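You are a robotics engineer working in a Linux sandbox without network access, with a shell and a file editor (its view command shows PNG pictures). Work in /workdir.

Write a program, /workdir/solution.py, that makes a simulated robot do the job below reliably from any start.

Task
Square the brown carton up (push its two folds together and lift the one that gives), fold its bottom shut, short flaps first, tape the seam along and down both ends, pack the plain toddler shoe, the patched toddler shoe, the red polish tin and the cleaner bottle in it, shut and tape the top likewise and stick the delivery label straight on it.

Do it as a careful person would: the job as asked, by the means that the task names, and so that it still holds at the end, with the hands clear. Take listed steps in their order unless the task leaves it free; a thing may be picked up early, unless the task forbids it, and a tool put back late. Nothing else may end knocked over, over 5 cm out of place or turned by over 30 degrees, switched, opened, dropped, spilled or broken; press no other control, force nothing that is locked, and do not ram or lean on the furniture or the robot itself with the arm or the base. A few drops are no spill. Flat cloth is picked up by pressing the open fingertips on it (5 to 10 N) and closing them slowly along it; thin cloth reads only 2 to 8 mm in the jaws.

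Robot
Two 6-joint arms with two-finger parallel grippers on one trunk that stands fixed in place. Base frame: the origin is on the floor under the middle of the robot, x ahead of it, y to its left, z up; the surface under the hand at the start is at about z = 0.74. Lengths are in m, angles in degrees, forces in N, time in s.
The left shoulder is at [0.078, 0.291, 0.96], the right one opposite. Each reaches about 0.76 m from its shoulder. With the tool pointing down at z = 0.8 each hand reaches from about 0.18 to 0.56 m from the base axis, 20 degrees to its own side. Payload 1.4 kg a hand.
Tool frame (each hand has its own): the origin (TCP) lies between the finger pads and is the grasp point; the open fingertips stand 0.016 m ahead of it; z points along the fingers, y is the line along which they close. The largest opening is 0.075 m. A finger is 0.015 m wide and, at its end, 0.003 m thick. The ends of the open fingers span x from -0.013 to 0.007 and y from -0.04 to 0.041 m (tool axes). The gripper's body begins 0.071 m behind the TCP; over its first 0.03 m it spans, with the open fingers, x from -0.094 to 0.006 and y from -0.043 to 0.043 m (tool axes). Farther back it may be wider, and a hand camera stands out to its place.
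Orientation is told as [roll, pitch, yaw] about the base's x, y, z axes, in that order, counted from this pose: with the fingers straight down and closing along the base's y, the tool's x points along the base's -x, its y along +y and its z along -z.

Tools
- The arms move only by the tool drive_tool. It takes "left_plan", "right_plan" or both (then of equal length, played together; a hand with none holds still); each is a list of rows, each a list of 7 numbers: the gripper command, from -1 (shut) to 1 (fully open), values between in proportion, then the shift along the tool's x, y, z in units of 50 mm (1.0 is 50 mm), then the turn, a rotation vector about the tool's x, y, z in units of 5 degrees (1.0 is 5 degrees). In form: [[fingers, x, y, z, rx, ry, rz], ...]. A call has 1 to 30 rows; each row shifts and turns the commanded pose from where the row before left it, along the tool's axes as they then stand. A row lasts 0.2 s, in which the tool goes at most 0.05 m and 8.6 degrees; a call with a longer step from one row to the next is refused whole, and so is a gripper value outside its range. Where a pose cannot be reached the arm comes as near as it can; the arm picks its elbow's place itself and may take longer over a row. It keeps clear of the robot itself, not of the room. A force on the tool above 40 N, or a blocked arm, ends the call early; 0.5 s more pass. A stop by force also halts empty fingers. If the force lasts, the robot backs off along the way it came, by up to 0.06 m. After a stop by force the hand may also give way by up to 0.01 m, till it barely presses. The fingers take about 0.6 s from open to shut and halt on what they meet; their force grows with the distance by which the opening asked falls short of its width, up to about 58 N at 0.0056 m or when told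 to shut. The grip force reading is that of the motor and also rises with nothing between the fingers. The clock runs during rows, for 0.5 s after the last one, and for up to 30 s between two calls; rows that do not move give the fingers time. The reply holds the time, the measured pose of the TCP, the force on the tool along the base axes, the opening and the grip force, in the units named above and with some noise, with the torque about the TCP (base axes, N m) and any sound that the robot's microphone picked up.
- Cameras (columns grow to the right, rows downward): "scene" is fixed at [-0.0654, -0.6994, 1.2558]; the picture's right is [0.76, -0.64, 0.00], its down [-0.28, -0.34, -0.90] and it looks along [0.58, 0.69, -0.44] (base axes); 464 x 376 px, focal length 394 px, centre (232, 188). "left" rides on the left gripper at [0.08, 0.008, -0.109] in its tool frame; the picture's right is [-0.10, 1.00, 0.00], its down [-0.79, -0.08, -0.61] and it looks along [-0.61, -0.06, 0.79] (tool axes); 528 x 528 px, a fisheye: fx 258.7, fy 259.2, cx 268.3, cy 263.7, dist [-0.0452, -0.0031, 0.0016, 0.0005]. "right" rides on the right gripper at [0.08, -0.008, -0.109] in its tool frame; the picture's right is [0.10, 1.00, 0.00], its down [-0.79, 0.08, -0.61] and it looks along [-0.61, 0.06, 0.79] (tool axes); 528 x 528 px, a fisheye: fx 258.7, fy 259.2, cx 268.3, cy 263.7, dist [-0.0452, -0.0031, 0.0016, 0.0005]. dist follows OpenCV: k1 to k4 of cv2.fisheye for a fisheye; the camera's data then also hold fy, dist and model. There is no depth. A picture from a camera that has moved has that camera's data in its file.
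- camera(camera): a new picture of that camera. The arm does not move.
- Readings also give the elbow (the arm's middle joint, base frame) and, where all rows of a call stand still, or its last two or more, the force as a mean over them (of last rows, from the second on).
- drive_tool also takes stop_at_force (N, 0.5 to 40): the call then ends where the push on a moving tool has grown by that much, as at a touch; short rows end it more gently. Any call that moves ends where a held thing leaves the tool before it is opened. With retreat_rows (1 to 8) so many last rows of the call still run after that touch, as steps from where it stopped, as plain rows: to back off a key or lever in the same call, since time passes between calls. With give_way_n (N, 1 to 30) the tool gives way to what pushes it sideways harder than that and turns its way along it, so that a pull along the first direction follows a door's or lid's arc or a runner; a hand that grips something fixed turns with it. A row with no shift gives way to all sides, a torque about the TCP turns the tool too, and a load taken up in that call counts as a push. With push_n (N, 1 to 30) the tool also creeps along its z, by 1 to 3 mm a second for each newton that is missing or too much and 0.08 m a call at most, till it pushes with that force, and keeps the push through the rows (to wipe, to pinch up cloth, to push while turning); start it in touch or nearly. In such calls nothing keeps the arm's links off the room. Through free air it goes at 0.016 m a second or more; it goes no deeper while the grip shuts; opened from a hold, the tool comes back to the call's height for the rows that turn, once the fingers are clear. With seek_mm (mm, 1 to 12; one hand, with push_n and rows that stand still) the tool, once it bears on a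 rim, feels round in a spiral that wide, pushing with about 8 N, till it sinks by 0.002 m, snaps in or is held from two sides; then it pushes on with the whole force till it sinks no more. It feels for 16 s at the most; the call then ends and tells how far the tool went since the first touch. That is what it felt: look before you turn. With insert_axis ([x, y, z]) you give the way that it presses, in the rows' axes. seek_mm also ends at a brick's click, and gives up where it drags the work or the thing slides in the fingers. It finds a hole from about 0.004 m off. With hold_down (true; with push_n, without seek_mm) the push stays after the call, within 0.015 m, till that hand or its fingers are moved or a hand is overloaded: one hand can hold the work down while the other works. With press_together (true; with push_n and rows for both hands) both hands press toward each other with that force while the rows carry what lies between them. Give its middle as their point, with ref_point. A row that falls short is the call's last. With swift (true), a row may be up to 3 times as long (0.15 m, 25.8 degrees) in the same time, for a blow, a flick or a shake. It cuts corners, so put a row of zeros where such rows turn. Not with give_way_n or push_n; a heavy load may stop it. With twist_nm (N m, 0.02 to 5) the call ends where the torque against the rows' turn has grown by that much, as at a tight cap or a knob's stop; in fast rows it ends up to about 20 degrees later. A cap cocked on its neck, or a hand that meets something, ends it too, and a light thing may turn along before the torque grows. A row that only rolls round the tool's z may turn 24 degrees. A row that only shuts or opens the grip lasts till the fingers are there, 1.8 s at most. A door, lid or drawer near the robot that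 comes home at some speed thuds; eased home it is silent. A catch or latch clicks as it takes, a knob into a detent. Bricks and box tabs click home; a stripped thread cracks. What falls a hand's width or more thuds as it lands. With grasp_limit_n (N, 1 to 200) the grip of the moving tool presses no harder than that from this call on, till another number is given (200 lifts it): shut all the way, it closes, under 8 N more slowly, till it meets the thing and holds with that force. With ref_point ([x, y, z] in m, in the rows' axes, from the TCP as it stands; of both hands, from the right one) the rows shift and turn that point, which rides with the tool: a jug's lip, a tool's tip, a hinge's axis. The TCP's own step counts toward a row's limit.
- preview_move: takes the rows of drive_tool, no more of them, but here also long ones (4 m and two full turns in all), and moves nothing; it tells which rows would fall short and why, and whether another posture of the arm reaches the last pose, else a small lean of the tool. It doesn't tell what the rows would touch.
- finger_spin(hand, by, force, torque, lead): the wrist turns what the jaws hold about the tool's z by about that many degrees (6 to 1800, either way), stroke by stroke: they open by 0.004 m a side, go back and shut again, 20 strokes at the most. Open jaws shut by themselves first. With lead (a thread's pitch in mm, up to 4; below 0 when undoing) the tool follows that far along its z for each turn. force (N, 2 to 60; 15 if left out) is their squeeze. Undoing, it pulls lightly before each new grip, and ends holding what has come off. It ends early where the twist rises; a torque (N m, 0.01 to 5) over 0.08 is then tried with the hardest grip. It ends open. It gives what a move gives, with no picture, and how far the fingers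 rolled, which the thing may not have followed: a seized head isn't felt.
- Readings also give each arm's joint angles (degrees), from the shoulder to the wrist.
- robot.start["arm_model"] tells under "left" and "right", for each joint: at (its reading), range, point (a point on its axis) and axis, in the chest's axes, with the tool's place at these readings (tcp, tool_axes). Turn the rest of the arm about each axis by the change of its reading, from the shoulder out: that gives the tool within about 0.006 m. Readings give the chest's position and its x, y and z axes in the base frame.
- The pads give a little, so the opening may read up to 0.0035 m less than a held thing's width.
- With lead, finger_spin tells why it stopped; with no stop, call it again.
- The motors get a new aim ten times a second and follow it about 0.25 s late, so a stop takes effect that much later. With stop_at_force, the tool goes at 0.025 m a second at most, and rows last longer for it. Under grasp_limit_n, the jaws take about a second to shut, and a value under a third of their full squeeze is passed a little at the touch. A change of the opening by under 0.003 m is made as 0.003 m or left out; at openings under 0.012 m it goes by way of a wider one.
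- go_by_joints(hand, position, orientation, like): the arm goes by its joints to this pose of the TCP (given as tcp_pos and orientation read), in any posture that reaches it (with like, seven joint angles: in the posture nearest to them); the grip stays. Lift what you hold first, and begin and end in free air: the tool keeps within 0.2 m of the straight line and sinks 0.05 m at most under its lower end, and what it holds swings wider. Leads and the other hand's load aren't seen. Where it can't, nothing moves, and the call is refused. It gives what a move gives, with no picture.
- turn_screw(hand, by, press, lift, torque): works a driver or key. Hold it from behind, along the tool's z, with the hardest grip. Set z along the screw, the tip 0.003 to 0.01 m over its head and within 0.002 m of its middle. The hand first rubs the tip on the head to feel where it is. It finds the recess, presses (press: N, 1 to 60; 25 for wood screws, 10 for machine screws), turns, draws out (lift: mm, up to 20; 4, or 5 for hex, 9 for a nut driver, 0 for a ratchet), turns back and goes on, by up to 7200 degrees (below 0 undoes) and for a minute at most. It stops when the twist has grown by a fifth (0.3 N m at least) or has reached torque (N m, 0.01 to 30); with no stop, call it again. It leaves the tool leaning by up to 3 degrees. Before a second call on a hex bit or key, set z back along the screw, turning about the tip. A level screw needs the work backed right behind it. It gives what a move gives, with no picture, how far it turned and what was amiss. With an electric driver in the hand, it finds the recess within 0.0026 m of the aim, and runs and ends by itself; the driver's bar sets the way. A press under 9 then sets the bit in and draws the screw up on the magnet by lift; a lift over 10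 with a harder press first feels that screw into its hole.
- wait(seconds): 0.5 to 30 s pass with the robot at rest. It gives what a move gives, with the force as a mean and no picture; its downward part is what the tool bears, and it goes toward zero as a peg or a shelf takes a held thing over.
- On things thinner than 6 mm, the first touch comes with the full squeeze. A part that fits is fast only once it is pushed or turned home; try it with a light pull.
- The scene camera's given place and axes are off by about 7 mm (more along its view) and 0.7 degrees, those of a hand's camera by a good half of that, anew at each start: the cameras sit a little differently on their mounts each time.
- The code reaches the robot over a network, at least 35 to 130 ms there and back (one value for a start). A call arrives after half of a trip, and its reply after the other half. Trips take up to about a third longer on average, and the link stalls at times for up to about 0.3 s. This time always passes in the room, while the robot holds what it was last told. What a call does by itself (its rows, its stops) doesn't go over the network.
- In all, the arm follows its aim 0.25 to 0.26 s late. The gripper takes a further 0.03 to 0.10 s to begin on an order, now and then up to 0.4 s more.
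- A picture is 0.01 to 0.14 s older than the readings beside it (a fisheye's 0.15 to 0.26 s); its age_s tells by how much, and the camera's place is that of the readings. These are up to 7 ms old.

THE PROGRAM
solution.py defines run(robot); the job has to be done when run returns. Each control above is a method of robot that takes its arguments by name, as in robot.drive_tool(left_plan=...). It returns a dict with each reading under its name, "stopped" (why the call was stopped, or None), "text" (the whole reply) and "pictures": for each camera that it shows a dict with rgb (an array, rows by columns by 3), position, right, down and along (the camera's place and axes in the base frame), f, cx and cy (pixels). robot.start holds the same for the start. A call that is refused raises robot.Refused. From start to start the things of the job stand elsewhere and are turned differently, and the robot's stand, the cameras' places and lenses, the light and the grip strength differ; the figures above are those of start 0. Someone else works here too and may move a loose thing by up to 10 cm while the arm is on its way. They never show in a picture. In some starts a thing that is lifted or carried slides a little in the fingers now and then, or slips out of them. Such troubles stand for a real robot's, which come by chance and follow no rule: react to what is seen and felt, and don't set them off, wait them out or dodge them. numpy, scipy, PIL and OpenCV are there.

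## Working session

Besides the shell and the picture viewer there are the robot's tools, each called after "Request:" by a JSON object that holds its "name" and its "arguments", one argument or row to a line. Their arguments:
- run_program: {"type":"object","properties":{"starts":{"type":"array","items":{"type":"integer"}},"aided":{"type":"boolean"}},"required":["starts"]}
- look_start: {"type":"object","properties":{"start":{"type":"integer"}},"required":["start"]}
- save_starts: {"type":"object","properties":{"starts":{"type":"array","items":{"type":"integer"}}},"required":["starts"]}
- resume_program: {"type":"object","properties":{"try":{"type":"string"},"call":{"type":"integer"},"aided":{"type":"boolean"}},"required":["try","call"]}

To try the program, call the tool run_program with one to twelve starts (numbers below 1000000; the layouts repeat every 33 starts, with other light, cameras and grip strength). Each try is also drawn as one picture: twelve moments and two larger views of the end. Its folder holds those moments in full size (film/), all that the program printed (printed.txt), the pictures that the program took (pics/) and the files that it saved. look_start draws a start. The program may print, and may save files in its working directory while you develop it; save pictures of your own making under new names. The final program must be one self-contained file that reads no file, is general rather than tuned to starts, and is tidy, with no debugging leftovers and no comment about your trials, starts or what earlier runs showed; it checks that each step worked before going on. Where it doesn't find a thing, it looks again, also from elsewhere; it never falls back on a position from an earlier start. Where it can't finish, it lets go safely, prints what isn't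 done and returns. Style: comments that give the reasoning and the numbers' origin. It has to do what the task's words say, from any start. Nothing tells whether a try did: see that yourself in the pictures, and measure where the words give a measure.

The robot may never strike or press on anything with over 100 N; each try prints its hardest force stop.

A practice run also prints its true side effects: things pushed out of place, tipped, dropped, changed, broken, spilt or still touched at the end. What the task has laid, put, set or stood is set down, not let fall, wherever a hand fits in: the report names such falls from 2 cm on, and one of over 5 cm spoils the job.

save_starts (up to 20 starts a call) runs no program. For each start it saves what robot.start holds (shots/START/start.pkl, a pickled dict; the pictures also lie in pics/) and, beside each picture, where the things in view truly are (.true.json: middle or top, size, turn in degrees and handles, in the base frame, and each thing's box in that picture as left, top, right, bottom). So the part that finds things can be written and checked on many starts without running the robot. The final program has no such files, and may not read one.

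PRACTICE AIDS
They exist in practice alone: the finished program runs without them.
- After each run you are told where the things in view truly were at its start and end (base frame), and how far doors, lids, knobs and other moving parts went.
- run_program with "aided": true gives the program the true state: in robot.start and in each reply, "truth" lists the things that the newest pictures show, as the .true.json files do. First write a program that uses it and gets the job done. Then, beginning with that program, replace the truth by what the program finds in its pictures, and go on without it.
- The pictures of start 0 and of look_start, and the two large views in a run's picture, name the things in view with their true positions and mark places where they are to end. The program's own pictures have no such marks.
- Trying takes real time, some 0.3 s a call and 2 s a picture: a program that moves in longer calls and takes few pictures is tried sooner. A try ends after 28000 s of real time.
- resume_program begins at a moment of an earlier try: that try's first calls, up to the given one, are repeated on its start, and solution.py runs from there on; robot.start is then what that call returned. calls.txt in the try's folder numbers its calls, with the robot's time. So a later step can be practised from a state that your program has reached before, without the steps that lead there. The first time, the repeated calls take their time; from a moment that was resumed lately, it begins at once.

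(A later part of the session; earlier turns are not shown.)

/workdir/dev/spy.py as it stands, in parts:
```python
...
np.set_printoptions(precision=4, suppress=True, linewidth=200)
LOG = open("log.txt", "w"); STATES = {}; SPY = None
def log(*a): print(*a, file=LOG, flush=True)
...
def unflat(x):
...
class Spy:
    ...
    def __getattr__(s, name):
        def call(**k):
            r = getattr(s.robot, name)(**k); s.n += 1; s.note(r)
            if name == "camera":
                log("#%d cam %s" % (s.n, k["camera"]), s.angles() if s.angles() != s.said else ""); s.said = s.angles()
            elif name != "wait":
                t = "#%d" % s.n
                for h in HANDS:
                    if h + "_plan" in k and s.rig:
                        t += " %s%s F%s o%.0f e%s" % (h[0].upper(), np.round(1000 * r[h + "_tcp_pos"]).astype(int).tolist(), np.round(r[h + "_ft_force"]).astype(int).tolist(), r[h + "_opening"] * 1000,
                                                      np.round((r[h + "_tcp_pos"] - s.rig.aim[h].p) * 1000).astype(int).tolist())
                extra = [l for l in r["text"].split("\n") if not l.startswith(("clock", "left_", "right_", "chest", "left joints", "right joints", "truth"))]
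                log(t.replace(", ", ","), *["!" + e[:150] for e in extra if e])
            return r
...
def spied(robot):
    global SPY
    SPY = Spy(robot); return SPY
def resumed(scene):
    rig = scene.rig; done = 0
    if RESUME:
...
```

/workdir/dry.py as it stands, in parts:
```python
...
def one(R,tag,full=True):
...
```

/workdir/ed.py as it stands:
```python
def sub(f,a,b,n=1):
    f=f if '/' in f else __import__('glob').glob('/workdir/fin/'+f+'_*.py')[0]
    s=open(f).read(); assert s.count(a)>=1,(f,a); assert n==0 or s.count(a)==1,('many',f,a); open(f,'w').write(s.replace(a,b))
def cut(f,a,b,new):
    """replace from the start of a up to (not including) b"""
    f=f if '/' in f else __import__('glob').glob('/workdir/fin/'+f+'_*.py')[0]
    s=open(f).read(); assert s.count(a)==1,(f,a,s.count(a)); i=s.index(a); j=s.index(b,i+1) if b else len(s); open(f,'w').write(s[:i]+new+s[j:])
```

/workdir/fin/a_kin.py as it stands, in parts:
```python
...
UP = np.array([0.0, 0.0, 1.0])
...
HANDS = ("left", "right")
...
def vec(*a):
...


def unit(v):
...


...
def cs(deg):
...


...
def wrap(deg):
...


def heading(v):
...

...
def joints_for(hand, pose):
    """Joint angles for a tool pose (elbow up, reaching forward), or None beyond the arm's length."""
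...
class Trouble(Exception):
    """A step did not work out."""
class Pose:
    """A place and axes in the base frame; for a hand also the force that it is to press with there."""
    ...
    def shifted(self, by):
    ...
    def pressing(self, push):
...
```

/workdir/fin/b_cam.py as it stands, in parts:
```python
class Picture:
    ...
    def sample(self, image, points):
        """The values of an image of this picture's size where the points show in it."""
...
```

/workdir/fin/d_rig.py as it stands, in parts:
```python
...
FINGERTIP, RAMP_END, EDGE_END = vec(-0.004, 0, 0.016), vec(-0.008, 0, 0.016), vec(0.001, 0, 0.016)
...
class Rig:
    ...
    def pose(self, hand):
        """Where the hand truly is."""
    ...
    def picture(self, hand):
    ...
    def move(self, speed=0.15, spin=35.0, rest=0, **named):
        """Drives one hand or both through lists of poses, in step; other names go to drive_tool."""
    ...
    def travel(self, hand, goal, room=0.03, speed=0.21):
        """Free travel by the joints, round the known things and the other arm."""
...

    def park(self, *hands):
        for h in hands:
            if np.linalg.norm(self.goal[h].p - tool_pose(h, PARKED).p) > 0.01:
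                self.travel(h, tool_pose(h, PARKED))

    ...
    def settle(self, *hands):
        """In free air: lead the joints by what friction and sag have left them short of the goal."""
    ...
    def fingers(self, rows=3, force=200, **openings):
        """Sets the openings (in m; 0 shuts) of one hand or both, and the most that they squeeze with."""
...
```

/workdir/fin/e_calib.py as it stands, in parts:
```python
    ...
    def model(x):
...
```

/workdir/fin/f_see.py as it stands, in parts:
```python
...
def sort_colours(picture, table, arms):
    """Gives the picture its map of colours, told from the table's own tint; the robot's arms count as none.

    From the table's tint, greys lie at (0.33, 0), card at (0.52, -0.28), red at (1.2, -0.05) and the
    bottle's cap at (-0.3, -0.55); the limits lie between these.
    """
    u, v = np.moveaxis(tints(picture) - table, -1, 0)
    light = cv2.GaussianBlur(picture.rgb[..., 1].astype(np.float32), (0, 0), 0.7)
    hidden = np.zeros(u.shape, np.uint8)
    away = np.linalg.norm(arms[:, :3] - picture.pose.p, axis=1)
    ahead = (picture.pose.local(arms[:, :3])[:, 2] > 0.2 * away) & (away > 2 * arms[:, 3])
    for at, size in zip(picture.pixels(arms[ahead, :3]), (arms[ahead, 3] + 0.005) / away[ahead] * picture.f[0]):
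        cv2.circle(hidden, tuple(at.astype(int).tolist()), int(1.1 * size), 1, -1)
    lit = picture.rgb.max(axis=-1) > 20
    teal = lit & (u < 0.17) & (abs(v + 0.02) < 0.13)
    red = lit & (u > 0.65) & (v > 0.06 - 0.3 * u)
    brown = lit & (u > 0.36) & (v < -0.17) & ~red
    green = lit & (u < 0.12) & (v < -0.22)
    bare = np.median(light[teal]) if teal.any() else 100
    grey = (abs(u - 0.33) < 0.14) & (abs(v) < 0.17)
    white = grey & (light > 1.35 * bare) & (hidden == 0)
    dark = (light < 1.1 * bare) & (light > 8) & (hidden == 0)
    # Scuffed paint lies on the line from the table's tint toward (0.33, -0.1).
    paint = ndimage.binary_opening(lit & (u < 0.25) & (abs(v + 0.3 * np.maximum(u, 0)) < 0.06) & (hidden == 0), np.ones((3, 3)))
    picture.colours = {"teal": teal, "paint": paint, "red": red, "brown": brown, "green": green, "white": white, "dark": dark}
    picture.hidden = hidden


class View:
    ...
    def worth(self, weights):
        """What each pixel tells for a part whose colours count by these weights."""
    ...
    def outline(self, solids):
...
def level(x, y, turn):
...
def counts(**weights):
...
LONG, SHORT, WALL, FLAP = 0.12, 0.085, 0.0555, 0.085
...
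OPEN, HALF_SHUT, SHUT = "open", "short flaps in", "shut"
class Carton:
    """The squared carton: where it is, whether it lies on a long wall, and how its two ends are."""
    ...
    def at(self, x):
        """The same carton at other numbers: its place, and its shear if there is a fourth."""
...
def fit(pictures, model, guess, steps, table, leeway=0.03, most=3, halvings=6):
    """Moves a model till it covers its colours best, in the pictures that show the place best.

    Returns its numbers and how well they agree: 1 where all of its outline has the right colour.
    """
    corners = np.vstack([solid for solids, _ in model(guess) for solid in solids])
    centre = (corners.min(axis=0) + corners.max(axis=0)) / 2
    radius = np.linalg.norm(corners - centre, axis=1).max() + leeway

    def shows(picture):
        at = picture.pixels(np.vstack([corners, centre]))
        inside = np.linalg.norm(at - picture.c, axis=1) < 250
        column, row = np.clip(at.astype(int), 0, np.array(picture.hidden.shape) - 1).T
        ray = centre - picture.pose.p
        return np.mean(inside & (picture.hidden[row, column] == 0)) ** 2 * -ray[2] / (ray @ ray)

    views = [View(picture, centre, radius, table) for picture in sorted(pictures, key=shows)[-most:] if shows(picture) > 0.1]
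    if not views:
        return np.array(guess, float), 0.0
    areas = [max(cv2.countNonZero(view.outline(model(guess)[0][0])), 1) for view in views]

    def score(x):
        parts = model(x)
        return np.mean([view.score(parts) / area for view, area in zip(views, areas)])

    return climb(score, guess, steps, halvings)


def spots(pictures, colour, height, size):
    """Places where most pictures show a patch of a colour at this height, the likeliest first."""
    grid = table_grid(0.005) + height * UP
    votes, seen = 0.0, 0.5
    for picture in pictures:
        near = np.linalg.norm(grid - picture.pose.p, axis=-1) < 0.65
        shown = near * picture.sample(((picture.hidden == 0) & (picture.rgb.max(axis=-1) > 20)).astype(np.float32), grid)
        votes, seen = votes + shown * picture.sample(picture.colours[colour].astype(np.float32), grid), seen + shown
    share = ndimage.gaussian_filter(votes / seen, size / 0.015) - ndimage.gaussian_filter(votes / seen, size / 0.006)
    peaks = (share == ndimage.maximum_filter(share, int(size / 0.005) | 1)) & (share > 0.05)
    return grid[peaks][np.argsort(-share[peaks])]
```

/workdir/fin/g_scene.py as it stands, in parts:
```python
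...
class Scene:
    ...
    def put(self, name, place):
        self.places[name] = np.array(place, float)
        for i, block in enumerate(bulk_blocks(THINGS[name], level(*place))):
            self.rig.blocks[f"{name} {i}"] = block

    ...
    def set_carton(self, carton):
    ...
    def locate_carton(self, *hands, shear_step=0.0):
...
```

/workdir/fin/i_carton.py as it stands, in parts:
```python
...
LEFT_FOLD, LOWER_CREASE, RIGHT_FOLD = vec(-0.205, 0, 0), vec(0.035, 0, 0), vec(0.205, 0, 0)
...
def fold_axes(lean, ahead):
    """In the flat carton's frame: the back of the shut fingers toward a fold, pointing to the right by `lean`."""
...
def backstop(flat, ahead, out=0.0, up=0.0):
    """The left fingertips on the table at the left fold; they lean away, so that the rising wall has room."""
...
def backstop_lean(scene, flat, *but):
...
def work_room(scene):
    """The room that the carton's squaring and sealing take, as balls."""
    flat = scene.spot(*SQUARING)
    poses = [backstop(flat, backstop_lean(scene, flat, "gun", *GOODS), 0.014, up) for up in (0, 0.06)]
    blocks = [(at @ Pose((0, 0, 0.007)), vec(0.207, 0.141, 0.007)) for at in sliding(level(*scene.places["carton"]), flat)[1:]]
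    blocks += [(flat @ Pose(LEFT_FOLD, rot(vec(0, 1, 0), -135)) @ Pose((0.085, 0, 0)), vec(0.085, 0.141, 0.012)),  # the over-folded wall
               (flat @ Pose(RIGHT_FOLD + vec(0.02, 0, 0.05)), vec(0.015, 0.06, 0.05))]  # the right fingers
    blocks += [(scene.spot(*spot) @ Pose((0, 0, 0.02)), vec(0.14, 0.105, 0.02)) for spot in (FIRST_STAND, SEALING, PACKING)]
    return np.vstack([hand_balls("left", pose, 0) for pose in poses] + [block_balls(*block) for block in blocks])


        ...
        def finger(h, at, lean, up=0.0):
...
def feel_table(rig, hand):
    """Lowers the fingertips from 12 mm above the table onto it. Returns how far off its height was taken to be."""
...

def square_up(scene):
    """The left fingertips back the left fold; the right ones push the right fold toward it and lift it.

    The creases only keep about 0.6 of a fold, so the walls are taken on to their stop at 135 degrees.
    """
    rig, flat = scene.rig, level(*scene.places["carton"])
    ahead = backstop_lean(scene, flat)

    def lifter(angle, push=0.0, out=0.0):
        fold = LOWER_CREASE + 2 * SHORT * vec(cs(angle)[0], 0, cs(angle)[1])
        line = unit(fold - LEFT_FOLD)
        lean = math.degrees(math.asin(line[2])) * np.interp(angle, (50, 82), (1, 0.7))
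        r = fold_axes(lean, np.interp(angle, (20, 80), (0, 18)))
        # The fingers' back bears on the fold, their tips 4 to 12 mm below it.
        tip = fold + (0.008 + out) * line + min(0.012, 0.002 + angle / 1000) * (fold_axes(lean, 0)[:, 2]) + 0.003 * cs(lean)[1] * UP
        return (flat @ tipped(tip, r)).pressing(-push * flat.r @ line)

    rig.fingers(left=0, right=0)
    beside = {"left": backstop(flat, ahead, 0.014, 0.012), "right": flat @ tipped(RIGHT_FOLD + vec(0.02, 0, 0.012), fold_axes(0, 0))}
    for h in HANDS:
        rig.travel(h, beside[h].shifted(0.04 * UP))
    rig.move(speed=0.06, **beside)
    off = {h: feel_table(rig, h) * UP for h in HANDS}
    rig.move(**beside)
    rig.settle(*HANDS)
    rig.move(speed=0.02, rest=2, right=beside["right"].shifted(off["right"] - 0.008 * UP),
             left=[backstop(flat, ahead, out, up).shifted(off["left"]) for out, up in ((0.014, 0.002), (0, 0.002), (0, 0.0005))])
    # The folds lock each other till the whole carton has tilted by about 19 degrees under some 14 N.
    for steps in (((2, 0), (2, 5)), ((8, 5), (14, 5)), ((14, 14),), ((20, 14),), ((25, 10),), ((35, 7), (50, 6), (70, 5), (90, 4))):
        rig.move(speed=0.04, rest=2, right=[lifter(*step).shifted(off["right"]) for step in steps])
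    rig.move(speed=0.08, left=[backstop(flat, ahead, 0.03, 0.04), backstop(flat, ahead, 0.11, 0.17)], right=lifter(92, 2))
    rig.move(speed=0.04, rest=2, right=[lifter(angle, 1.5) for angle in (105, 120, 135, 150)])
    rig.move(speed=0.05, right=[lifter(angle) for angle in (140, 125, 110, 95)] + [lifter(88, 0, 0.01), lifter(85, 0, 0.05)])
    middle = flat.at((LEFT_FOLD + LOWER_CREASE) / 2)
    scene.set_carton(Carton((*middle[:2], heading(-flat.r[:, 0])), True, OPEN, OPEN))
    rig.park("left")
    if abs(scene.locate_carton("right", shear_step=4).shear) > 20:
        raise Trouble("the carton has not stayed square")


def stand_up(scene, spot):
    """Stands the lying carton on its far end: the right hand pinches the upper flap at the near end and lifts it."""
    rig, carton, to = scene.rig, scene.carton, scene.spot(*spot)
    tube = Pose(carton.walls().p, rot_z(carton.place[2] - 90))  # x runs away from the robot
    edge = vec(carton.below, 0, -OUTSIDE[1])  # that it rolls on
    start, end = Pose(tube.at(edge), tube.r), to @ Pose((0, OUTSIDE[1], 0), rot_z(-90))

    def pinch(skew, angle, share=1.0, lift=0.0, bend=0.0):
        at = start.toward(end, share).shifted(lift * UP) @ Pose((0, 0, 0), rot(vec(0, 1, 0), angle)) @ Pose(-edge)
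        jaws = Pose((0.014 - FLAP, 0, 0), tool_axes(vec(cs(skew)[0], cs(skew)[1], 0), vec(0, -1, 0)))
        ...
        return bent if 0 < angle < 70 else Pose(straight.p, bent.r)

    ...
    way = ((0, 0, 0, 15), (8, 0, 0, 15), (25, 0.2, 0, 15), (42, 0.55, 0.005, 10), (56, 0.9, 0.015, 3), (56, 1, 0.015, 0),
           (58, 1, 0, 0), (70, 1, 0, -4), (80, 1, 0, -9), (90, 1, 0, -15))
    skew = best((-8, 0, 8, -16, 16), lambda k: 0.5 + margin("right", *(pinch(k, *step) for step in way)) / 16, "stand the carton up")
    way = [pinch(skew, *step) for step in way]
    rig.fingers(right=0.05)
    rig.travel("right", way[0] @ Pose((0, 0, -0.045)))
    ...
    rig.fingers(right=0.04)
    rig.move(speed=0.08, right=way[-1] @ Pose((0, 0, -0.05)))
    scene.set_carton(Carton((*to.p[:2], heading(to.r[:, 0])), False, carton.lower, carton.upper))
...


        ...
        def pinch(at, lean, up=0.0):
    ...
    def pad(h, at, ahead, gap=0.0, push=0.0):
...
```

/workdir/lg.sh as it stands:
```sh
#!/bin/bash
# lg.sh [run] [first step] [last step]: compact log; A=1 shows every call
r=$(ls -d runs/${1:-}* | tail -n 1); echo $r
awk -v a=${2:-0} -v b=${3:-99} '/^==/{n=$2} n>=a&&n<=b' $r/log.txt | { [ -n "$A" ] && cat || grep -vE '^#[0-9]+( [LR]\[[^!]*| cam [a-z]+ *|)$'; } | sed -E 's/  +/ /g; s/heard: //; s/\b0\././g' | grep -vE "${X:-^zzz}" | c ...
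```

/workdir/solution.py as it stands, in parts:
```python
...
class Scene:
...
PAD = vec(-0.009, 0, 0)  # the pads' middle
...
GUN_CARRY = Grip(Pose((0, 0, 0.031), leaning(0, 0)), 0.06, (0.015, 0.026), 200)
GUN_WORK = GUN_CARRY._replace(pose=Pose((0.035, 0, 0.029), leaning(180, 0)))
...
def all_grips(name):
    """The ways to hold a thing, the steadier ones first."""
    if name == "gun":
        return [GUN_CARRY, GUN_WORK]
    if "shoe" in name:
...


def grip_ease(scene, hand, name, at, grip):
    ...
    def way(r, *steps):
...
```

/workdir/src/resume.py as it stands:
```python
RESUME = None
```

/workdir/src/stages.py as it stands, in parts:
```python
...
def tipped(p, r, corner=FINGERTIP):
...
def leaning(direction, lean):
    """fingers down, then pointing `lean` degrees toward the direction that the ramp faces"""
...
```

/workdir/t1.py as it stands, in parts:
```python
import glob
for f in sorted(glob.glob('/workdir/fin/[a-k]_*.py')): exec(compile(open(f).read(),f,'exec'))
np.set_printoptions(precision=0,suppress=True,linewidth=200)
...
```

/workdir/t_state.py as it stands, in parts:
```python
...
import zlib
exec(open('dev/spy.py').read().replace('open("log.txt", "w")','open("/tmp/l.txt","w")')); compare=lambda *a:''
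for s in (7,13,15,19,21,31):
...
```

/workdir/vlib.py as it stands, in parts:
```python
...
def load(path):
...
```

View /workdir/v/m1.png

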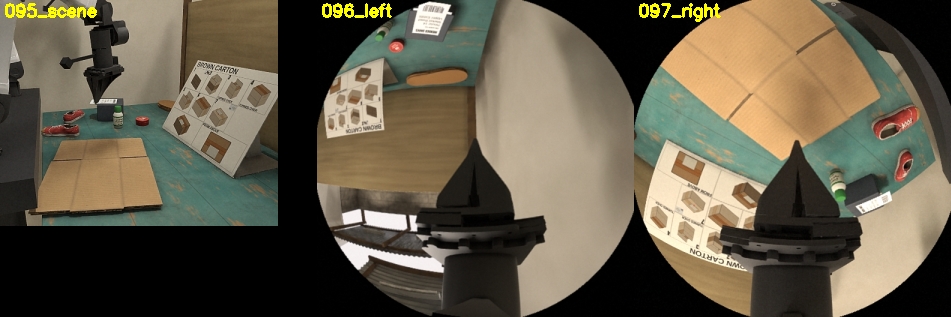

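```bash
cd /workdir; python3 - <<'E'
from ed import *
sub('./dev/spy.py','np.round(1000 * r[h + "_tcp_pos"])','np.round(1000 * np.array(r[h + "_tcp_pos"]))')
sub('d','''    def park(self''','''    def approach(self, left, right):
        """Brings both hands in, one after the other."""
        self.park("left")
        self.travel("right", right)
        self.travel("left", left)

    def park(self''')
sub('i','''        for h in HANDS:
            rig.travel(h, finger(h, flat, lean[h], 0.04))
''','''        rig.approach(**{h: finger(h, flat, lean[h], 0.04) for h in HANDS})
''')
sub('i','''    for h in HANDS:
        rig.travel(h, beside[h].shifted(0.04 * UP))
''','''    rig.approach(**{h: beside[h].shifted(0.04 * UP) for h in HANDS})
''')
sub('i','''    for h in HANDS:
        rig.travel(h, pad(h, way[0], ahead[h], 0.025).shifted(0.015 * UP))
''','''    rig.approach(**{h: pad(h, way[0], ahead[h], 0.025).shifted(0.015 * UP) for h in HANDS})
''')
sub('j','''    for h in HANDS:
        rig.travel(h, finger(h, skew[h], 0).shifted(-0.03 * inward[h] + 0.01 * UP))
''','''    rig.approach(**{h: finger(h, skew[h], 0).shifted(-0.03 * inward[h] + 0.01 * UP) for h in HANDS})
''')
sub('j','''    for h in HANDS:
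        rig.travel(h, finger(h, 0, gap=0.03))
''','''    rig.approach(**{h: finger(h, 0, gap=0.03) for h in HANDS})
''')
sub('f','''    areas = [max(cv2.countNonZero(view.outline(model(guess)[0][0])), 1) for view in views]
''','''    areas = []  # what the arms hide does not count against the model, up to half of it
    for view in views:
        mask = view.outline(model(guess)[0][0])
        areas.append(max(cv2.countNonZero(mask), 1) * max(0.5, cv2.mean(view.worth(counts(shown=1)), mask)[0]))
''')
sub('f','''"white": white, "dark": dark}
    picture.hidden = hidden''','''"white": white, "dark": dark,
                       "shown": (hidden == 0) & (light > 8)}''')
sub('f','''np.array(picture.hidden.shape) - 1).T''','''np.array(picture.rgb.shape[:2]) - 1).T''')
sub('f','''np.mean(inside & (picture.hidden[row, column] == 0))''','''np.mean(inside & picture.colours["shown"][row, column])''')
sub('f','''picture.sample(((picture.hidden == 0) & (picture.rgb.max(axis=-1) > 20)).astype(np.float32), grid)''','''picture.sample(picture.colours["shown"].astype(np.float32), grid)''')
sub('g','''        self.places[name] = np.array(place, float)
''','''        self.places[name] = vec(place[0], place[1], wrap(place[2]))
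''')
E
python3 go.py 069 3; python3 dry.py st/15.pkl; cat /tmp/dry/15/log.txt | tail -n 5; python3 - <<'E'
import glob,pickle,zlib
for f in sorted(glob.glob('/workdir/fin/[a-k]_*.py')): exec(compile(open(f).read(),f,'exec'))
exec(open('/workdir/dev/spy.py').read().replace('open("log.txt", "w")','open("/tmp/l.txt","w")'))
sc=unflat(pickle.loads(zlib.decompress(pickle.load(open('/workdir/st/15.pkl','rb'))[0][2]))); print(sc.places,sc.edge)
room=work_room(sc); home=level(*sc.places['gun'])
print([round(grip_ease(sc,'right','gun',home,g),2) for g in all_grips('gun')],[joints_for('right',home@g.pose) for g in all_grips('gun')])
E
```

```text
resume dry to step 23 14s over  near {9: 5} 
runs/069_start7 call 74
15 dry to step 1 1s over  near {} 1:TROUBLE no way is found to carry the gun | best < choose < take < carry < put_gun_aside
== 1 put the tape gun aside  call 0 t0 cpu1
   best reach the left fold 0 1
   best reach the left fold 0 1
#1 R[544,-480,965] F[-1,-1,0] o75 e[0,0,0]
TROUBLE no way is found to carry the gun | best < choose < take < carry < put_gun_aside
{'gun': array([ 0.5603, -0.5821,  2.5   ]), 'carton': array([  0.5209,  -0.2416, -76.875 ]), 'label': array([0.6535, 0.2344, 8.75  ]), 'plain shoe': array([ 0.5325,  0.187 , 81.875 ]), 'patched shoe': array([ 0.4263,  0.1678, 93.4375]), 'tin': array([0.7041, 0.0172, 0.    ]), 'bottle': array([0.737 , 0.1147, 0.    ])} 0.35000000000000026
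[-7.5, -7.5] [None, None]
```

Request:
{"name": "resume_program", "arguments": {
  "try": "069_start7",
  "call": 74,
  "aided": true
}}

```text
start 7: the program crashed; ended at 117 s after 0 calls; force stops 0; side effects: none; picture: runs/070_start7/film.png
truly, at the start (base frame, m): brown carton middle [0.341, -0.132, 0.742], turned -103.0 degrees; plain toddler shoe middle [0.297, 0.27, 0.761], turned -32.0 degrees; brown carton inside top [0.292, -0.122, 0.828], turned -103.0 degrees; patched toddler shoe middle [0.231, 0.091, 0.761], turned 64.0 degrees; red polish tin middle [0.563, 0.111, 0.752], turned 117.0 degrees; cleaner bottle middle [0.456, 0.102, 0.784], turned -172.0 degrees; delivery label middle [0.43, 0.252, 0.815], turned -107.0 degrees; brown carton left bottom flap middle [0.256, -0.077, 0.749], turned to 0.0 degrees (shut 90.0, open 0.0); brown carton front bottom flap middle [0.244, -0.111, 0.742], turned to 0.0 degrees (shut 90.0, open 0.0); brown carton left wall middle [0.348, -0.098, 0.749], turned to 2.0 degrees (shut 90.0, open 0.0); label feeder middle [0.455, 0.245, 0.777], turned -107.0 degrees; brown carton left top flap middle [0.441, -0.119, 0.749], turned to 0.0 degrees (shut 90.0, open 0.0); brown carton front top flap middle [0.437, -0.154, 0.742], turned to 0.0 degrees (shut 90.0, open 0.0); brown carton back bottom flap middle [0.207, -0.276, 0.752], turned to 0.0 degrees (shut 90.0, open 0.0); brown carton back wall middle [0.304, -0.298, 0.752], turned to 178.0 degrees (shut 90.0, open 0.0); brown carton right bottom flap middle [0.203, -0.312, 0.745], turned to -0.0 degrees (shut 90.0, open 0.0)
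truly, at the end (base frame, m): brown carton middle [0.341, -0.132, 0.742], turned -103.0 degrees; plain toddler shoe middle [0.297, 0.27, 0.761], turned -32.0 degrees; brown carton inside top [0.292, -0.122, 0.828], turned -103.0 degrees; patched toddler shoe middle [0.231, 0.091, 0.761], turned 64.0 degrees; red polish tin middle [0.563, 0.111, 0.752], turned 117.0 degrees; cleaner bottle middle [0.456, 0.102, 0.784], turned -172.0 degrees; delivery label middle [0.43, 0.252, 0.815], turned -107.0 degrees; label feeder middle [0.455, 0.245, 0.777], turned -107.0 degrees; brown carton back top flap middle [0.4, -0.32, 0.752], turned to 0.0 degrees (shut 90.0, open 0.0); brown carton back wall middle [0.304, -0.298, 0.752], turned to 178.0 degrees (shut 90.0, open 0.0); brown carton right top flap middle [0.388, -0.353, 0.745], turned to -0.0 degrees (shut 90.0, open 0.0); brown carton right wall middle [0.296, -0.333, 0.745], turned to 2.0 degrees (shut 90.0, open 0.0)
truly, parts that move: brown carton left bottom flap turns from 90 (shut) to 0 (open) degrees: 0 at the start, 0 to 0 on the way, 0 at the end; brown carton front bottom flap turns from 90 (shut) to 0 (open) degrees: 0 at the start, 0 to 0 on the way, 0 at the end; brown carton left wall turns from 90 (shut) to 0 (open) degrees: 2 at the start, 2 to 2 on the way, 2 at the end; brown carton left top flap turns from 90 (shut) to 0 (open) degrees: 0 at the start, 0 to 0 on the way, 0 at the end; brown carton front top flap turns from 90 (shut) to 0 (open) degrees: 0 at the start, 0 to 0 on the way, 0 at the end; brown carton back bottom flap turns from 90 (shut) to 0 (open) degrees: 0 at the start, 0 to 0 on the way, 0 at the end; brown carton back wall turns from 90 (shut) to 0 (open) degrees: 178 at the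 start, 178 to 178 on the way, 178 at the end; brown carton right bottom flap turns from 90 (shut) to 0 (open) degrees: -0 at the start, -0 to -0 on the way, -0 at the end
Traceback (most recent call last):
  File "solution.py", line 1821, in run
    scene, done, setbacks = Scene(Rig(robot)), 0, collections.Counter()
                                  ~~~^^^^^^^
  File "solution.py", line 348, in __init__
    self.arms = {h: Arm(h, self.aim[h].inverse() @ Picture(robot.start["pictures"][h]).pose) for h in HANDS}
                                                           ~~~~~~~~~~~~~~~~~~~~~~~^^^
KeyError: 'left'
```

```bash
cd /workdir; A=1 ./lg.sh | head -90
```

```text
runs/070_start7
```

```bash
cd /workdir; python3 - <<'E'
from ed import *
sub('./dev/spy.py','''    SPY = Spy(robot); return SPY''','''    SPY = Spy(robot)
    if RESUME: SPY.start = dict(SPY.start, pictures={h: dict(rgb=0, right=[1,0,0], down=[0,1,0], along=[0,0,1], position=[0,0,0], f=1, fy=1, cx=1, cy=1, dist=[0]) for h in HANDS})
    return SPY''')
sub('h','''        return [GUN_CARRY, GUN_WORK]''','''        return [GUN_CARRY, GUN_WORK] + [GUN_CARRY._replace(pose=tipped(0.028 * UP, leaning(0, lean), PAD)) for lean in (20, 35, 48)]''')
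E
python3 go.py 069 3 dry=0; python3 dry.py st/15.pkl
```

```text
runs/069_start7 call 74
15 dry to step 5 4s over 5r:7.6 near {} 5:TROUBLE the right hand cannot reach [ 0.518 -0.15   1.056] | _command < command < move < stand_up
```

Request:
{"name": "resume_program", "arguments": {
  "try": "069_start7",
  "call": 74,
  "aided": true
}}

```text
start 7: the program ran to its end; ended at 221 s after 53 calls; force stops 0; side effects: none; picture: runs/071_start7/film.png
truly, at the start (base frame, m): brown carton middle [0.341, -0.132, 0.742], turned -103.0 degrees; plain toddler shoe middle [0.297, 0.27, 0.761], turned -32.0 degrees; brown carton inside top [0.292, -0.122, 0.828], turned -103.0 degrees; patched toddler shoe middle [0.231, 0.091, 0.761], turned 64.0 degrees; red polish tin middle [0.563, 0.111, 0.752], turned 117.0 degrees; cleaner bottle middle [0.456, 0.102, 0.784], turned -172.0 degrees; delivery label middle [0.43, 0.252, 0.815], turned -107.0 degrees; brown carton left bottom flap middle [0.256, -0.077, 0.749], turned to 0.0 degrees (shut 90.0, open 0.0); brown carton front bottom flap middle [0.244, -0.111, 0.742], turned to 0.0 degrees (shut 90.0, open 0.0); brown carton left wall middle [0.348, -0.098, 0.749], turned to 2.0 degrees (shut 90.0, open 0.0); label feeder middle [0.455, 0.245, 0.777], turned -107.0 degrees; brown carton left top flap middle [0.441, -0.119, 0.749], turned to 0.0 degrees (shut 90.0, open 0.0); brown carton front top flap middle [0.437, -0.154, 0.742], turned to 0.0 degrees (shut 90.0, open 0.0); brown carton back bottom flap middle [0.207, -0.276, 0.752], turned to 0.0 degrees (shut 90.0, open 0.0); brown carton back wall middle [0.304, -0.298, 0.752], turned to 178.0 degrees (shut 90.0, open 0.0); brown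 carton right bottom flap middle [0.203, -0.312, 0.745], turned to -0.0 degrees (shut 90.0, open 0.0)
truly, at the end (base frame, m): brown carton middle [0.435, -0.13, 0.742], turned -92.0 degrees; plain toddler shoe middle [0.297, 0.27, 0.761], turned -32.0 degrees; brown carton inside top [0.385, -0.129, 0.828], turned -92.0 degrees; patched toddler shoe middle [0.231, 0.091, 0.761], turned 64.0 degrees; red polish tin middle [0.563, 0.111, 0.752], turned 117.0 degrees; cleaner bottle middle [0.456, 0.102, 0.784], turned -172.0 degrees; delivery label middle [0.43, 0.252, 0.815], turned -107.0 degrees; brown carton back bottom flap middle [0.331, -0.283, 0.812], turned to 0.0 degrees (shut 90.0, open 0.0); brown carton back wall middle [0.43, -0.286, 0.812], turned to 157.0 degrees (shut 90.0, open 0.0); brown carton right bottom flap middle [0.334, -0.326, 0.775], turned to -0.0 degrees (shut 90.0, open 0.0); brown carton right wall middle [0.429, -0.329, 0.775], turned to 23.0 degrees (shut 90.0, open 0.0); brown carton front bottom flap middle [0.336, -0.127, 0.742], turned to 0.1 degrees (shut 90.0, open 0.0); brown carton left bottom flap middle [0.341, -0.085, 0.779], turned to 0.0 degrees (shut 90.0, open 0.0); brown carton back top flap middle [0.529, -0.289, 0.812], turned to 0.0 degrees (shut 90.0, open 0.0); brown carton left wall middle [0.436, -0.088, 0.779], turned to 23.0 degrees (shut 90.0, open 0.0); brown carton right top flap middle [0.524, -0.332, 0.775], turned to -0.0 degrees (shut 90.0, open 0.0)
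truly, parts that move: brown carton left bottom flap turns from 90 (shut) to 0 (open) degrees: 0 at the start, 0 to 0 on the way, 0 at the end; brown carton front bottom flap turns from 90 (shut) to 0 (open) degrees: 0 at the start, 0 to 0.1 on the way, 0.1 at the end; brown carton left wall turns from 90 (shut) to 0 (open) degrees: 2 at the start, 2 to 83.6 on the way, 23 at the end; brown carton left top flap turns from 90 (shut) to 0 (open) degrees: 0 at the start, 0 to 0 on the way, 0 at the end; brown carton front top flap turns from 90 (shut) to 0 (open) degrees: 0 at the start, 0 to 0.1 on the way, 0.1 at the end; brown carton back bottom flap turns from 90 (shut) to 0 (open) degrees: 0 at the start, 0 to 0 on the way, 0 at the end; brown carton back wall turns from 90 (shut) to 0 (open) degrees: 178 at the start, 96.4 to 178 on the way, 157 at the end; brown carton right bottom flap turns from 90 (shut) to 0 (open) degrees: -0 at the start, -0 to -0 on the way, -0 at the end
Trying to stand it bottom up: the flap is not between the fingers
```

```bash
cd /workdir; A=1 ./lg.sh | head -70
```

```text
runs/071_start7
== 3 slide the flat carton into reach call 74 t117 cpu0
#75 R[336,-131,926] F[0,0,1] o60 e[0,2,5]
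#77 cam right 
 search carton .326 -.218 -102 off 4 -4 1 q0.97
 best reach the flat carton 25 1
 best reach the flat carton 15 1
#78 L[369,353,1174] F[2,0,3] o0 e[0,-1,0] R[336,-131,924] F[0,0,1] o0 e[0,2,3]
#79 R[293,-336,807] F[3,-1,-2] o0 e[-1,2,2]
#80 L[350,-68,807] F[-3,5,2] o0 e[-2,0,-1]
#81 L[351,-69,808] F[1,-2,0] o0 e[-2,-1,-1] R[293,-338,805] F[0,1,1] o0 e[-1,2,2]
#82 L[351,-69,773] F[-2,1,9] o0 e[4,-8,7] R[293,-339,766] F[-2,2,22] o0 e[2,0,3]
#83 L[430,-135,775] F[-6,6,5] o0 e[1,-2,6] R[426,-410,766] F[-5,2,10] o0 e[-4,2,3]
#84 L[425,-130,819] F[3,-4,-2] o0 e[-2,1,-2] R[422,-409,810] F[1,-1,-2] o0 e[0,0,-2]
#85 L[368,355,1177] F[1,0,2] o0 e[0,1,-1]
#86 R[270,-287,1025] F[0,0,-1] o0 e[-2,1,-4]
#88 cam right 
 search carton .436 -.282 -91 off 7 2 1 q0.94
== 4 square the carton up call 88 t145 cpu1
 best reach the left fold 0 1
#89 L[367,355,1177] F[1,0,2] o0 e[0,2,-1] R[270,-287,1025] F[0,0,-1] o0 e[-2,1,-4]
#90 R[419,-508,811] F[-6,4,1] o0 e[-2,-1,-1]
#91 L[434,-56,809] F[-6,3,1] o0 e[0,1,-2]
#92 L[433,-59,770] F[-3,1,2] o0 e[-1,-1,0] R[421,-508,773] F[-1,0,1] o0 e[-1,0,1]
#93 L[432,-58,757] F[2,0,1] o0 e[-1,1,11] !stopped in row 11 (left hand): the force on the tool changed by as much as was asked; the commanded pose now lies on the row's line, as far along a
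#94 L[434,-58,766] F[4,-2,-3] o0 e[0,0,-4]
#95
#96
 table left -.001
#97 R[421,-510,758] F[3,-2,2] o0 e[0,-1,8] !stopped in row 13 (right hand): the force on the tool changed by as much as was asked; the commanded pose now lies on the row's line, as far along
#98 R[420,-508,771] F[3,-2,-1] o0 e[0,0,-3]
#99
#100
 table right -.0035
#101 L[434,-58,768] F[0,1,-2] o0 e[1,0,-2] R[422,-508,772] F[3,-1,-2] o0 e[0,0,0]
#102 L[433,-57,769] F[0,0,-2] o0 e[0,1,-3] R[423,-508,772] F[-4,2,-1] o0 e[1,-1,1]
#103 L[432,-73,761] F[-5,2,1] o0 e[-1,0,1] R[421,-508,762] F[0,0,1] o0 e[-1,0,1]
#104 R[419,-487,759] F[-3,0,0] o0 e[1,-6,0]
#105 R[422,-484,786] F[4,-5,-2] o0 e[2,-8,0]
#106 R[421,-478,786] F[0,-10,0] o0 e[8,-28,0]
#107 R[422,-476,803] F[1,-10,0] o0 e[7,-29,0]
#108 R[421,-474,818] F[3,-9,0] o0 e[4,-21,3]
#109 R[425,-330,923] F[0,-3,6] o0 e[0,-13,9]
#110 L[436,41,927] F[-1,0,-2] o0 e[1,1,-2] R[425,-316,922] F[-4,-1,0] o0 e[0,-1,2]
#111 R[430,-175,839] F[-2,-3,1] o0 e[0,-2,1]
#112 R[422,-383,949] F[-1,0,-2] o0 e[1,-1,1]
#113 L[369,355,1178] F[2,0,3] o0 e[1,2,0]
#114 R[298,-231,984] F[2,0,1] o0 e[0,0,2]
#116 cam right lew=23
#117 R[367,-324,981] F[-3,1,-2] o0 e[2,1,-1]
#119 cam right 
 carton .444 -.249 91 off 12 -41 3 q0.58
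== 5 stand it bottom up call 119 t209 cpu1
 best stand the carton up -16 .65
#120 R[368,-323,981] F[-1,0,-1] o50 e[2,1,-1]
#121 R[274,-243,930] F[-1,2,0] o50 e[0,0,1]
#122 R[274,-244,929] F[0,3,-1] o50 e[0,-1,1]
#123 R[315,-255,915] F[1,0,-4] o50 e[0,1,0]
#124 R[315,-254,915] F[-1,-1,1] o0 e[0,1,0]
TROUBLE the flap is not between the fingers | check_flap < stand_up
#125 cam scene 
#126 cam left 
#127 cam right 
```

View /workdir/runs/071_start7/film.png

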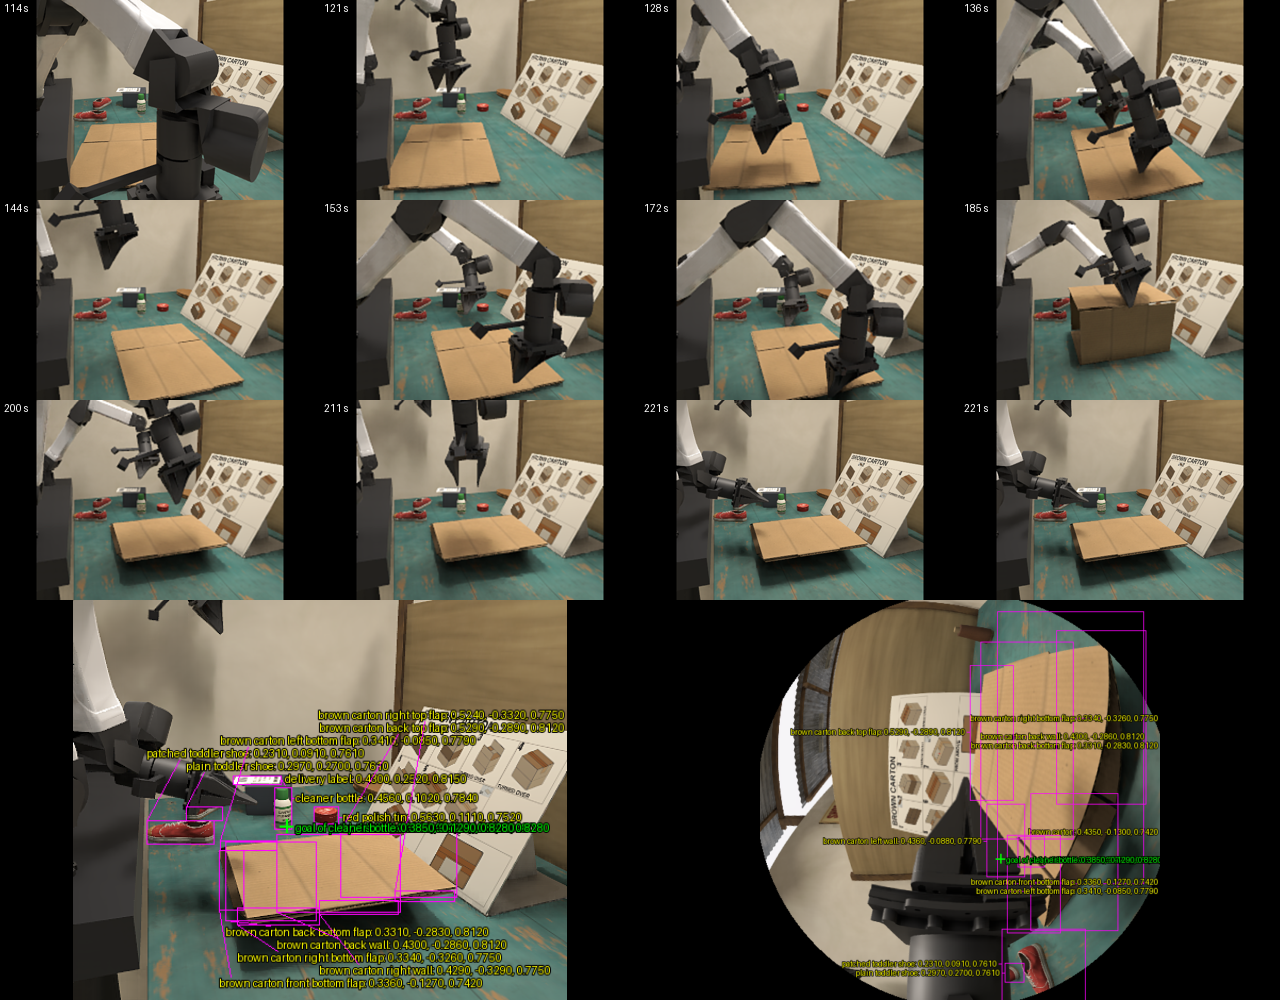

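```bash
cd /workdir; tail -n 14 runs/026_start0/log.txt | cut -c1-220; tail -n 34 runs/023_start0/log.txt | grep "^#2[0-5]" | cut -c1-150
```

```text
#48 t176 L[0.463, -0.063, 0.757] F[4, 10, 8] o0 e[13, 12, 0] R[0.416, -0.336, 0.913] F[4, 0, 2] o0 e[-1, -3, 0]  letf=1.3 lew=80.1 riw=80.1 C[0.44, -0.182, 0.742] y-100 t0
#49 t178 R[0.421, -0.301, 0.916] F[-4, -2, 0] o0 e[1, -6, 2]  letf=1.3 lew=91.7 riw=91.7 C[0.44, -0.182, 0.742] y-100 t0
#50 cam scene  letf=1.3 lew=91.7 riw=91.7 C[0.44, -0.182, 0.742] y-100 t0
#51 t181 L[0.461, 0.048, 0.915] F[0, 0, -1] o0 e[-1, 2, -3]  letf=1.3 lew=91.6 riw=91.6 C[0.433, -0.182, 0.742] y-96 t0
#52 t183 R[0.422, -0.271, 0.912] F[-3, -2, 1] o0 e[0, -5, 2]  letf=1.3 lew=101.2 riw=101.2 C[0.433, -0.18, 0.742] y-97 t0
#53 t185 R[0.424, -0.227, 0.893] F[-3, -3, 1] o0 e[-1, -3, 1]  letf=1.3 lew=116.6 riw=116.6 C[0.433, -0.177, 0.742] y-97 t0
#54 t187 R[0.428, -0.19, 0.866] F[-3, -3, 0] o0 e[-1, -2, 1]  letf=1.3 lew=131.6 riw=131.6 C[0.433, -0.174, 0.742] y-97 t0
#55 t189 R[0.427, -0.188, 0.852] F[1, 0, 22] o0 e[-5, -27, 23]  letf=1.3 lew=135 riw=135 C[0.433, -0.174, 0.742] y-97 t0
#56 cam scene  letf=1.3 lew=135 riw=135 C[0.433, -0.174, 0.742] y-97 t0
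#57 t194 R[0.415, -0.326, 0.922] F[3, 1, 0] o0 e[-1, -3, -1]  letf=1.3 lew=85.3 riw=85.3 C[0.433, -0.174, 0.742] y-97 t0
#58 t196 R[0.414, -0.351, 0.94] F[2, 2, -1] o0 e[1, -2, -1]  letf=1.3 lew=85.3 riw=85.3 C[0.433, -0.174, 0.742] y-97 t0
#59 cam scene  letf=1.3 lew=85.3 riw=85.3 C[0.433, -0.174, 0.742] y-97 t0
#20 t33 R[0.46, -0.385, 0.881] F[-1, -13, 2] o0 e[-3, -35, 10]  lew=2 riw=2
#21 t35 R[0.466, -0.311, 0.904] F[-5, -4, 2] o0 e[-2, -11, 5]  lew=66.2 riw=66.2
```

```bash
cd /workdir; python3 - <<'E'
from ed import *
cut('i','def square_up','def stand_up','''def square_up(scene):
    """The left fingertips back the left fold; the right ones push the right fold toward it and lift it."""
    rig, flat = scene.rig, level(*scene.places["carton"])
    ahead = backstop_lean(scene, flat)

    def on_fold(angle, push=0.0, out=0.0):
        """The fingers square to the line between the folds, their tips, which alone have friction, on the right one."""
        fold = LOWER_CREASE + 2 * SHORT * vec(cs(angle)[0], 0, cs(angle)[1])
        line = unit(fold - LEFT_FOLD)
        r = fold_axes(math.degrees(math.asin(line[2])), 0)
        tip = fold + (0.008 + out) * line + min(0.012, 0.002 + angle / 1000) * r[:, 2] + (0.003 * line[2] + off["right"]) * UP
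        return (flat @ tipped(tip, r)).pressing(-push * flat.r @ line)

    def on_wall(angle, push=0.0, radius=0.145):
        """The fingertips on the outside of the right wall; while it is low, its fold rides up their back."""
        r = fold_axes(np.interp(angle, (10, 40, 90, 135), (-20, -30, -30, -10)), np.interp(angle, (20, 80), (0, 18)))
        out = vec(cs(angle)[1], 0, -cs(angle)[0])
        return (flat @ tipped(LOWER_CREASE + radius * vec(cs(angle)[0], 0, cs(angle)[1]) + 0.005 * out + 0.004 * UP, r)).pressing(-push * flat.r @ out)

    rig.fingers(left=0, right=0)
    beside = {"left": backstop(flat, ahead, 0.014, 0.012), "right": flat @ tipped(RIGHT_FOLD + vec(0.02, 0, 0.012), fold_axes(0, 0))}
    rig.approach(**{h: beside[h].shifted(0.04 * UP) for h in HANDS})
    rig.move(speed=0.06, **beside)
    off = {h: feel_table(rig, h) for h in HANDS}
    rig.move(**beside)
    rig.settle(*HANDS)
    rig.move(speed=0.02, rest=2, right=beside["right"].shifted((off["right"] - 0.008) * UP),
             left=[backstop(flat, ahead, out, up + off["left"]) for out, up in ((0.014, 0.002), (0, 0.002), (0, 0.0005))])
    # The folds lock each other: the whole carton tilts, till they give at some 15 to 20 N.
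    rig.move(speed=0.04, right=[on_fold(2), on_fold(2, 5), on_fold(14, 5), on_fold(14, 14), on_fold(25, 10)])
    for angle in range(35, 80, 7):
        rig.move(speed=0.04, rest=2, right=on_fold(angle, np.interp(angle, (35, 77), (7, 4))))
        log("   fold", angle, np.linalg.norm(rig.pose("right").at(FINGERTIP) - flat.at(LEFT_FOLD)).round(3))
    # That leaves the fold some 4 cm high, so the fingers get under it. The creases keep only about 0.6 of a fold,
    # so the wall is then taken on to its stop at 135 degrees.
    rig.move(speed=0.06, right=[on_fold(60, 0, 0.02), on_fold(40, 0, 0.035), on_fold(20, 0, 0.035), on_wall(4, 0, 0.195)])
    rig.move(speed=0.04, rest=2, right=[on_wall(4), *(on_wall(angle, 2) for angle in range(15, 106, 15))])
    rig.move(speed=0.08, left=[backstop(flat, ahead, 0.03, 0.03), backstop(flat, ahead, 0.11, 0.16)])
    rig.move(speed=0.04, rest=2, right=[on_wall(120, 2), on_wall(135, 2), on_wall(139, 4)])
    rig.move(speed=0.05, right=[on_wall(angle) for angle in (135, 120, 105, 90, 75)] + [on_wall(65, 0, 0.22)])
    middle = flat.at((LEFT_FOLD + LOWER_CREASE) / 2)
    scene.set_carton(Carton((*middle[:2], heading(-flat.r[:, 0])), True, OPEN, OPEN))
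    rig.park("left")
    if abs(scene.locate_carton("right", shear_step=4).shear) > 20:
        raise Trouble("the carton has not stayed square")


''')
sub('i','''               (flat @ Pose(RIGHT_FOLD + vec(0.02, 0, 0.05)), vec(0.015, 0.06, 0.05))]  # the right fingers''','''               (flat @ Pose(RIGHT_FOLD + vec(0.03, 0, 0.05)), vec(0.025, 0.07, 0.05))]  # the right fingers''')
sub('i','''(80, 1, 0, -9), (90, 1, 0, -15))''','''(80, 1, 0, -9), (90, 1, 0, -18))''')
sub('i','''    way = [pinch(skew, *step) for step in way]
''','''    way, away = [pinch(skew, *step) for step in way], pinch(skew, 90, 1, 0, -32) @ Pose((0, 0, -0.045))
''')
sub('i','''    rig.move(speed=0.08, right=way[-1] @ Pose((0, 0, -0.05)))''','''    rig.move(speed=0.08, right=away)''')
E
python3 go.py 071 4; python3 dry.py st/15.pkl
```

```text
resume dry to step 23 15s over  near {9: 5} 
runs/071_start7 call 88
15 dry to step 8 5s over  near {} 8:TROUBLE the left hand cannot reach [ 0.559 -0.098  1.011] | travel < approach < fold_long
```

Request:
{"name": "resume_program", "arguments": {
  "try": "071_start7",
  "call": 88,
  "aided": true
}}

```text
start 7: the program ran to its end; ended at 236 s after 44 calls; force stops 0; side effects: none; picture: runs/072_start7/film.png
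truly, at the start (base frame, m): brown carton middle [0.341, -0.132, 0.742], turned -103.0 degrees; plain toddler shoe middle [0.297, 0.27, 0.761], turned -32.0 degrees; brown carton inside top [0.292, -0.122, 0.828], turned -103.0 degrees; patched toddler shoe middle [0.231, 0.091, 0.761], turned 64.0 degrees; red polish tin middle [0.563, 0.111, 0.752], turned 117.0 degrees; cleaner bottle middle [0.456, 0.102, 0.784], turned -172.0 degrees; delivery label middle [0.43, 0.252, 0.815], turned -107.0 degrees; brown carton left bottom flap middle [0.256, -0.077, 0.749], turned to 0.0 degrees (shut 90.0, open 0.0); brown carton front bottom flap middle [0.244, -0.111, 0.742], turned to 0.0 degrees (shut 90.0, open 0.0); brown carton left wall middle [0.348, -0.098, 0.749], turned to 2.0 degrees (shut 90.0, open 0.0); label feeder middle [0.455, 0.245, 0.777], turned -107.0 degrees; brown carton left top flap middle [0.441, -0.119, 0.749], turned to 0.0 degrees (shut 90.0, open 0.0); brown carton front top flap middle [0.437, -0.154, 0.742], turned to 0.0 degrees (shut 90.0, open 0.0); brown carton back bottom flap middle [0.207, -0.276, 0.752], turned to 0.0 degrees (shut 90.0, open 0.0); brown carton back wall middle [0.304, -0.298, 0.752], turned to 178.0 degrees (shut 90.0, open 0.0); brown carton right bottom flap middle [0.203, -0.312, 0.745], turned to -0.0 degrees (shut 90.0, open 0.0)
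truly, at the end (base frame, m): brown carton middle [0.435, -0.061, 0.742], turned -88.0 degrees; plain toddler shoe middle [0.297, 0.27, 0.761], turned -32.0 degrees; brown carton inside top [0.386, -0.063, 0.828], turned -88.0 degrees; patched toddler shoe middle [0.227, 0.094, 0.761], turned 67.0 degrees; red polish tin middle [0.563, 0.111, 0.752], turned 117.0 degrees; cleaner bottle middle [0.456, 0.102, 0.784], turned -172.0 degrees; delivery label middle [0.43, 0.252, 0.815], turned -107.0 degrees; brown carton back bottom flap middle [0.341, -0.218, 0.816], turned to 0.2 degrees (shut 90.0, open 0.0); brown carton back wall middle [0.44, -0.215, 0.817], turned to 155.3 degrees (shut 90.0, open 0.0); brown carton right bottom flap middle [0.346, -0.262, 0.777], turned to 0.0 degrees (shut 90.0, open 0.0); brown carton right wall middle [0.441, -0.259, 0.778], turned to 24.7 degrees (shut 90.0, open 0.0); brown carton front bottom flap middle [0.337, -0.064, 0.742], turned to 0.9 degrees (shut 90.0, open 0.0); brown carton left bottom flap middle [0.339, -0.02, 0.781], turned to 0.1 degrees (shut 90.0, open 0.0); brown carton back top flap middle [0.538, -0.213, 0.816], turned to 0.3 degrees (shut 90.0, open 0.0); brown carton left wall middle [0.434, -0.018, 0.781], turned to 24.7 degrees (shut 90.0, open 0.0); brown carton right top flap middle [0.536, -0.257, 0.777], turned to -0.1 degrees (shut 90.0, open 0.0)
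truly, parts that move: brown carton left bottom flap turns from 90 (shut) to 0 (open) degrees: 0 at the start, 0 to 0.1 on the way, 0.1 at the end; brown carton front bottom flap turns from 90 (shut) to 0 (open) degrees: 0 at the start, 0 to 0.9 on the way, 0.9 at the end; brown carton left wall turns from 90 (shut) to 0 (open) degrees: 2 at the start, 2 to 84.3 on the way, 24.7 at the end; brown carton left top flap turns from 90 (shut) to 0 (open) degrees: 0 at the start, -0.5 to 2.6 on the way, -0.5 at the end; brown carton front top flap turns from 90 (shut) to 0 (open) degrees: 0 at the start, 0 to 1 on the way, 1 at the end; brown carton back bottom flap turns from 90 (shut) to 0 (open) degrees: 0 at the start, 0 to 0.2 on the way, 0.2 at the end; brown carton back wall turns from 90 (shut) to 0 (open) degrees: 178 at the start, 95.7 to 178 on the way, 155.3 at the end; brown carton right bottom flap turns from 90 (shut) to 0 (open) degrees: -0 at the start, -0 to -0 on the way, 0 at the end
Trying to stand it bottom up: the flap is not between the fingers
```

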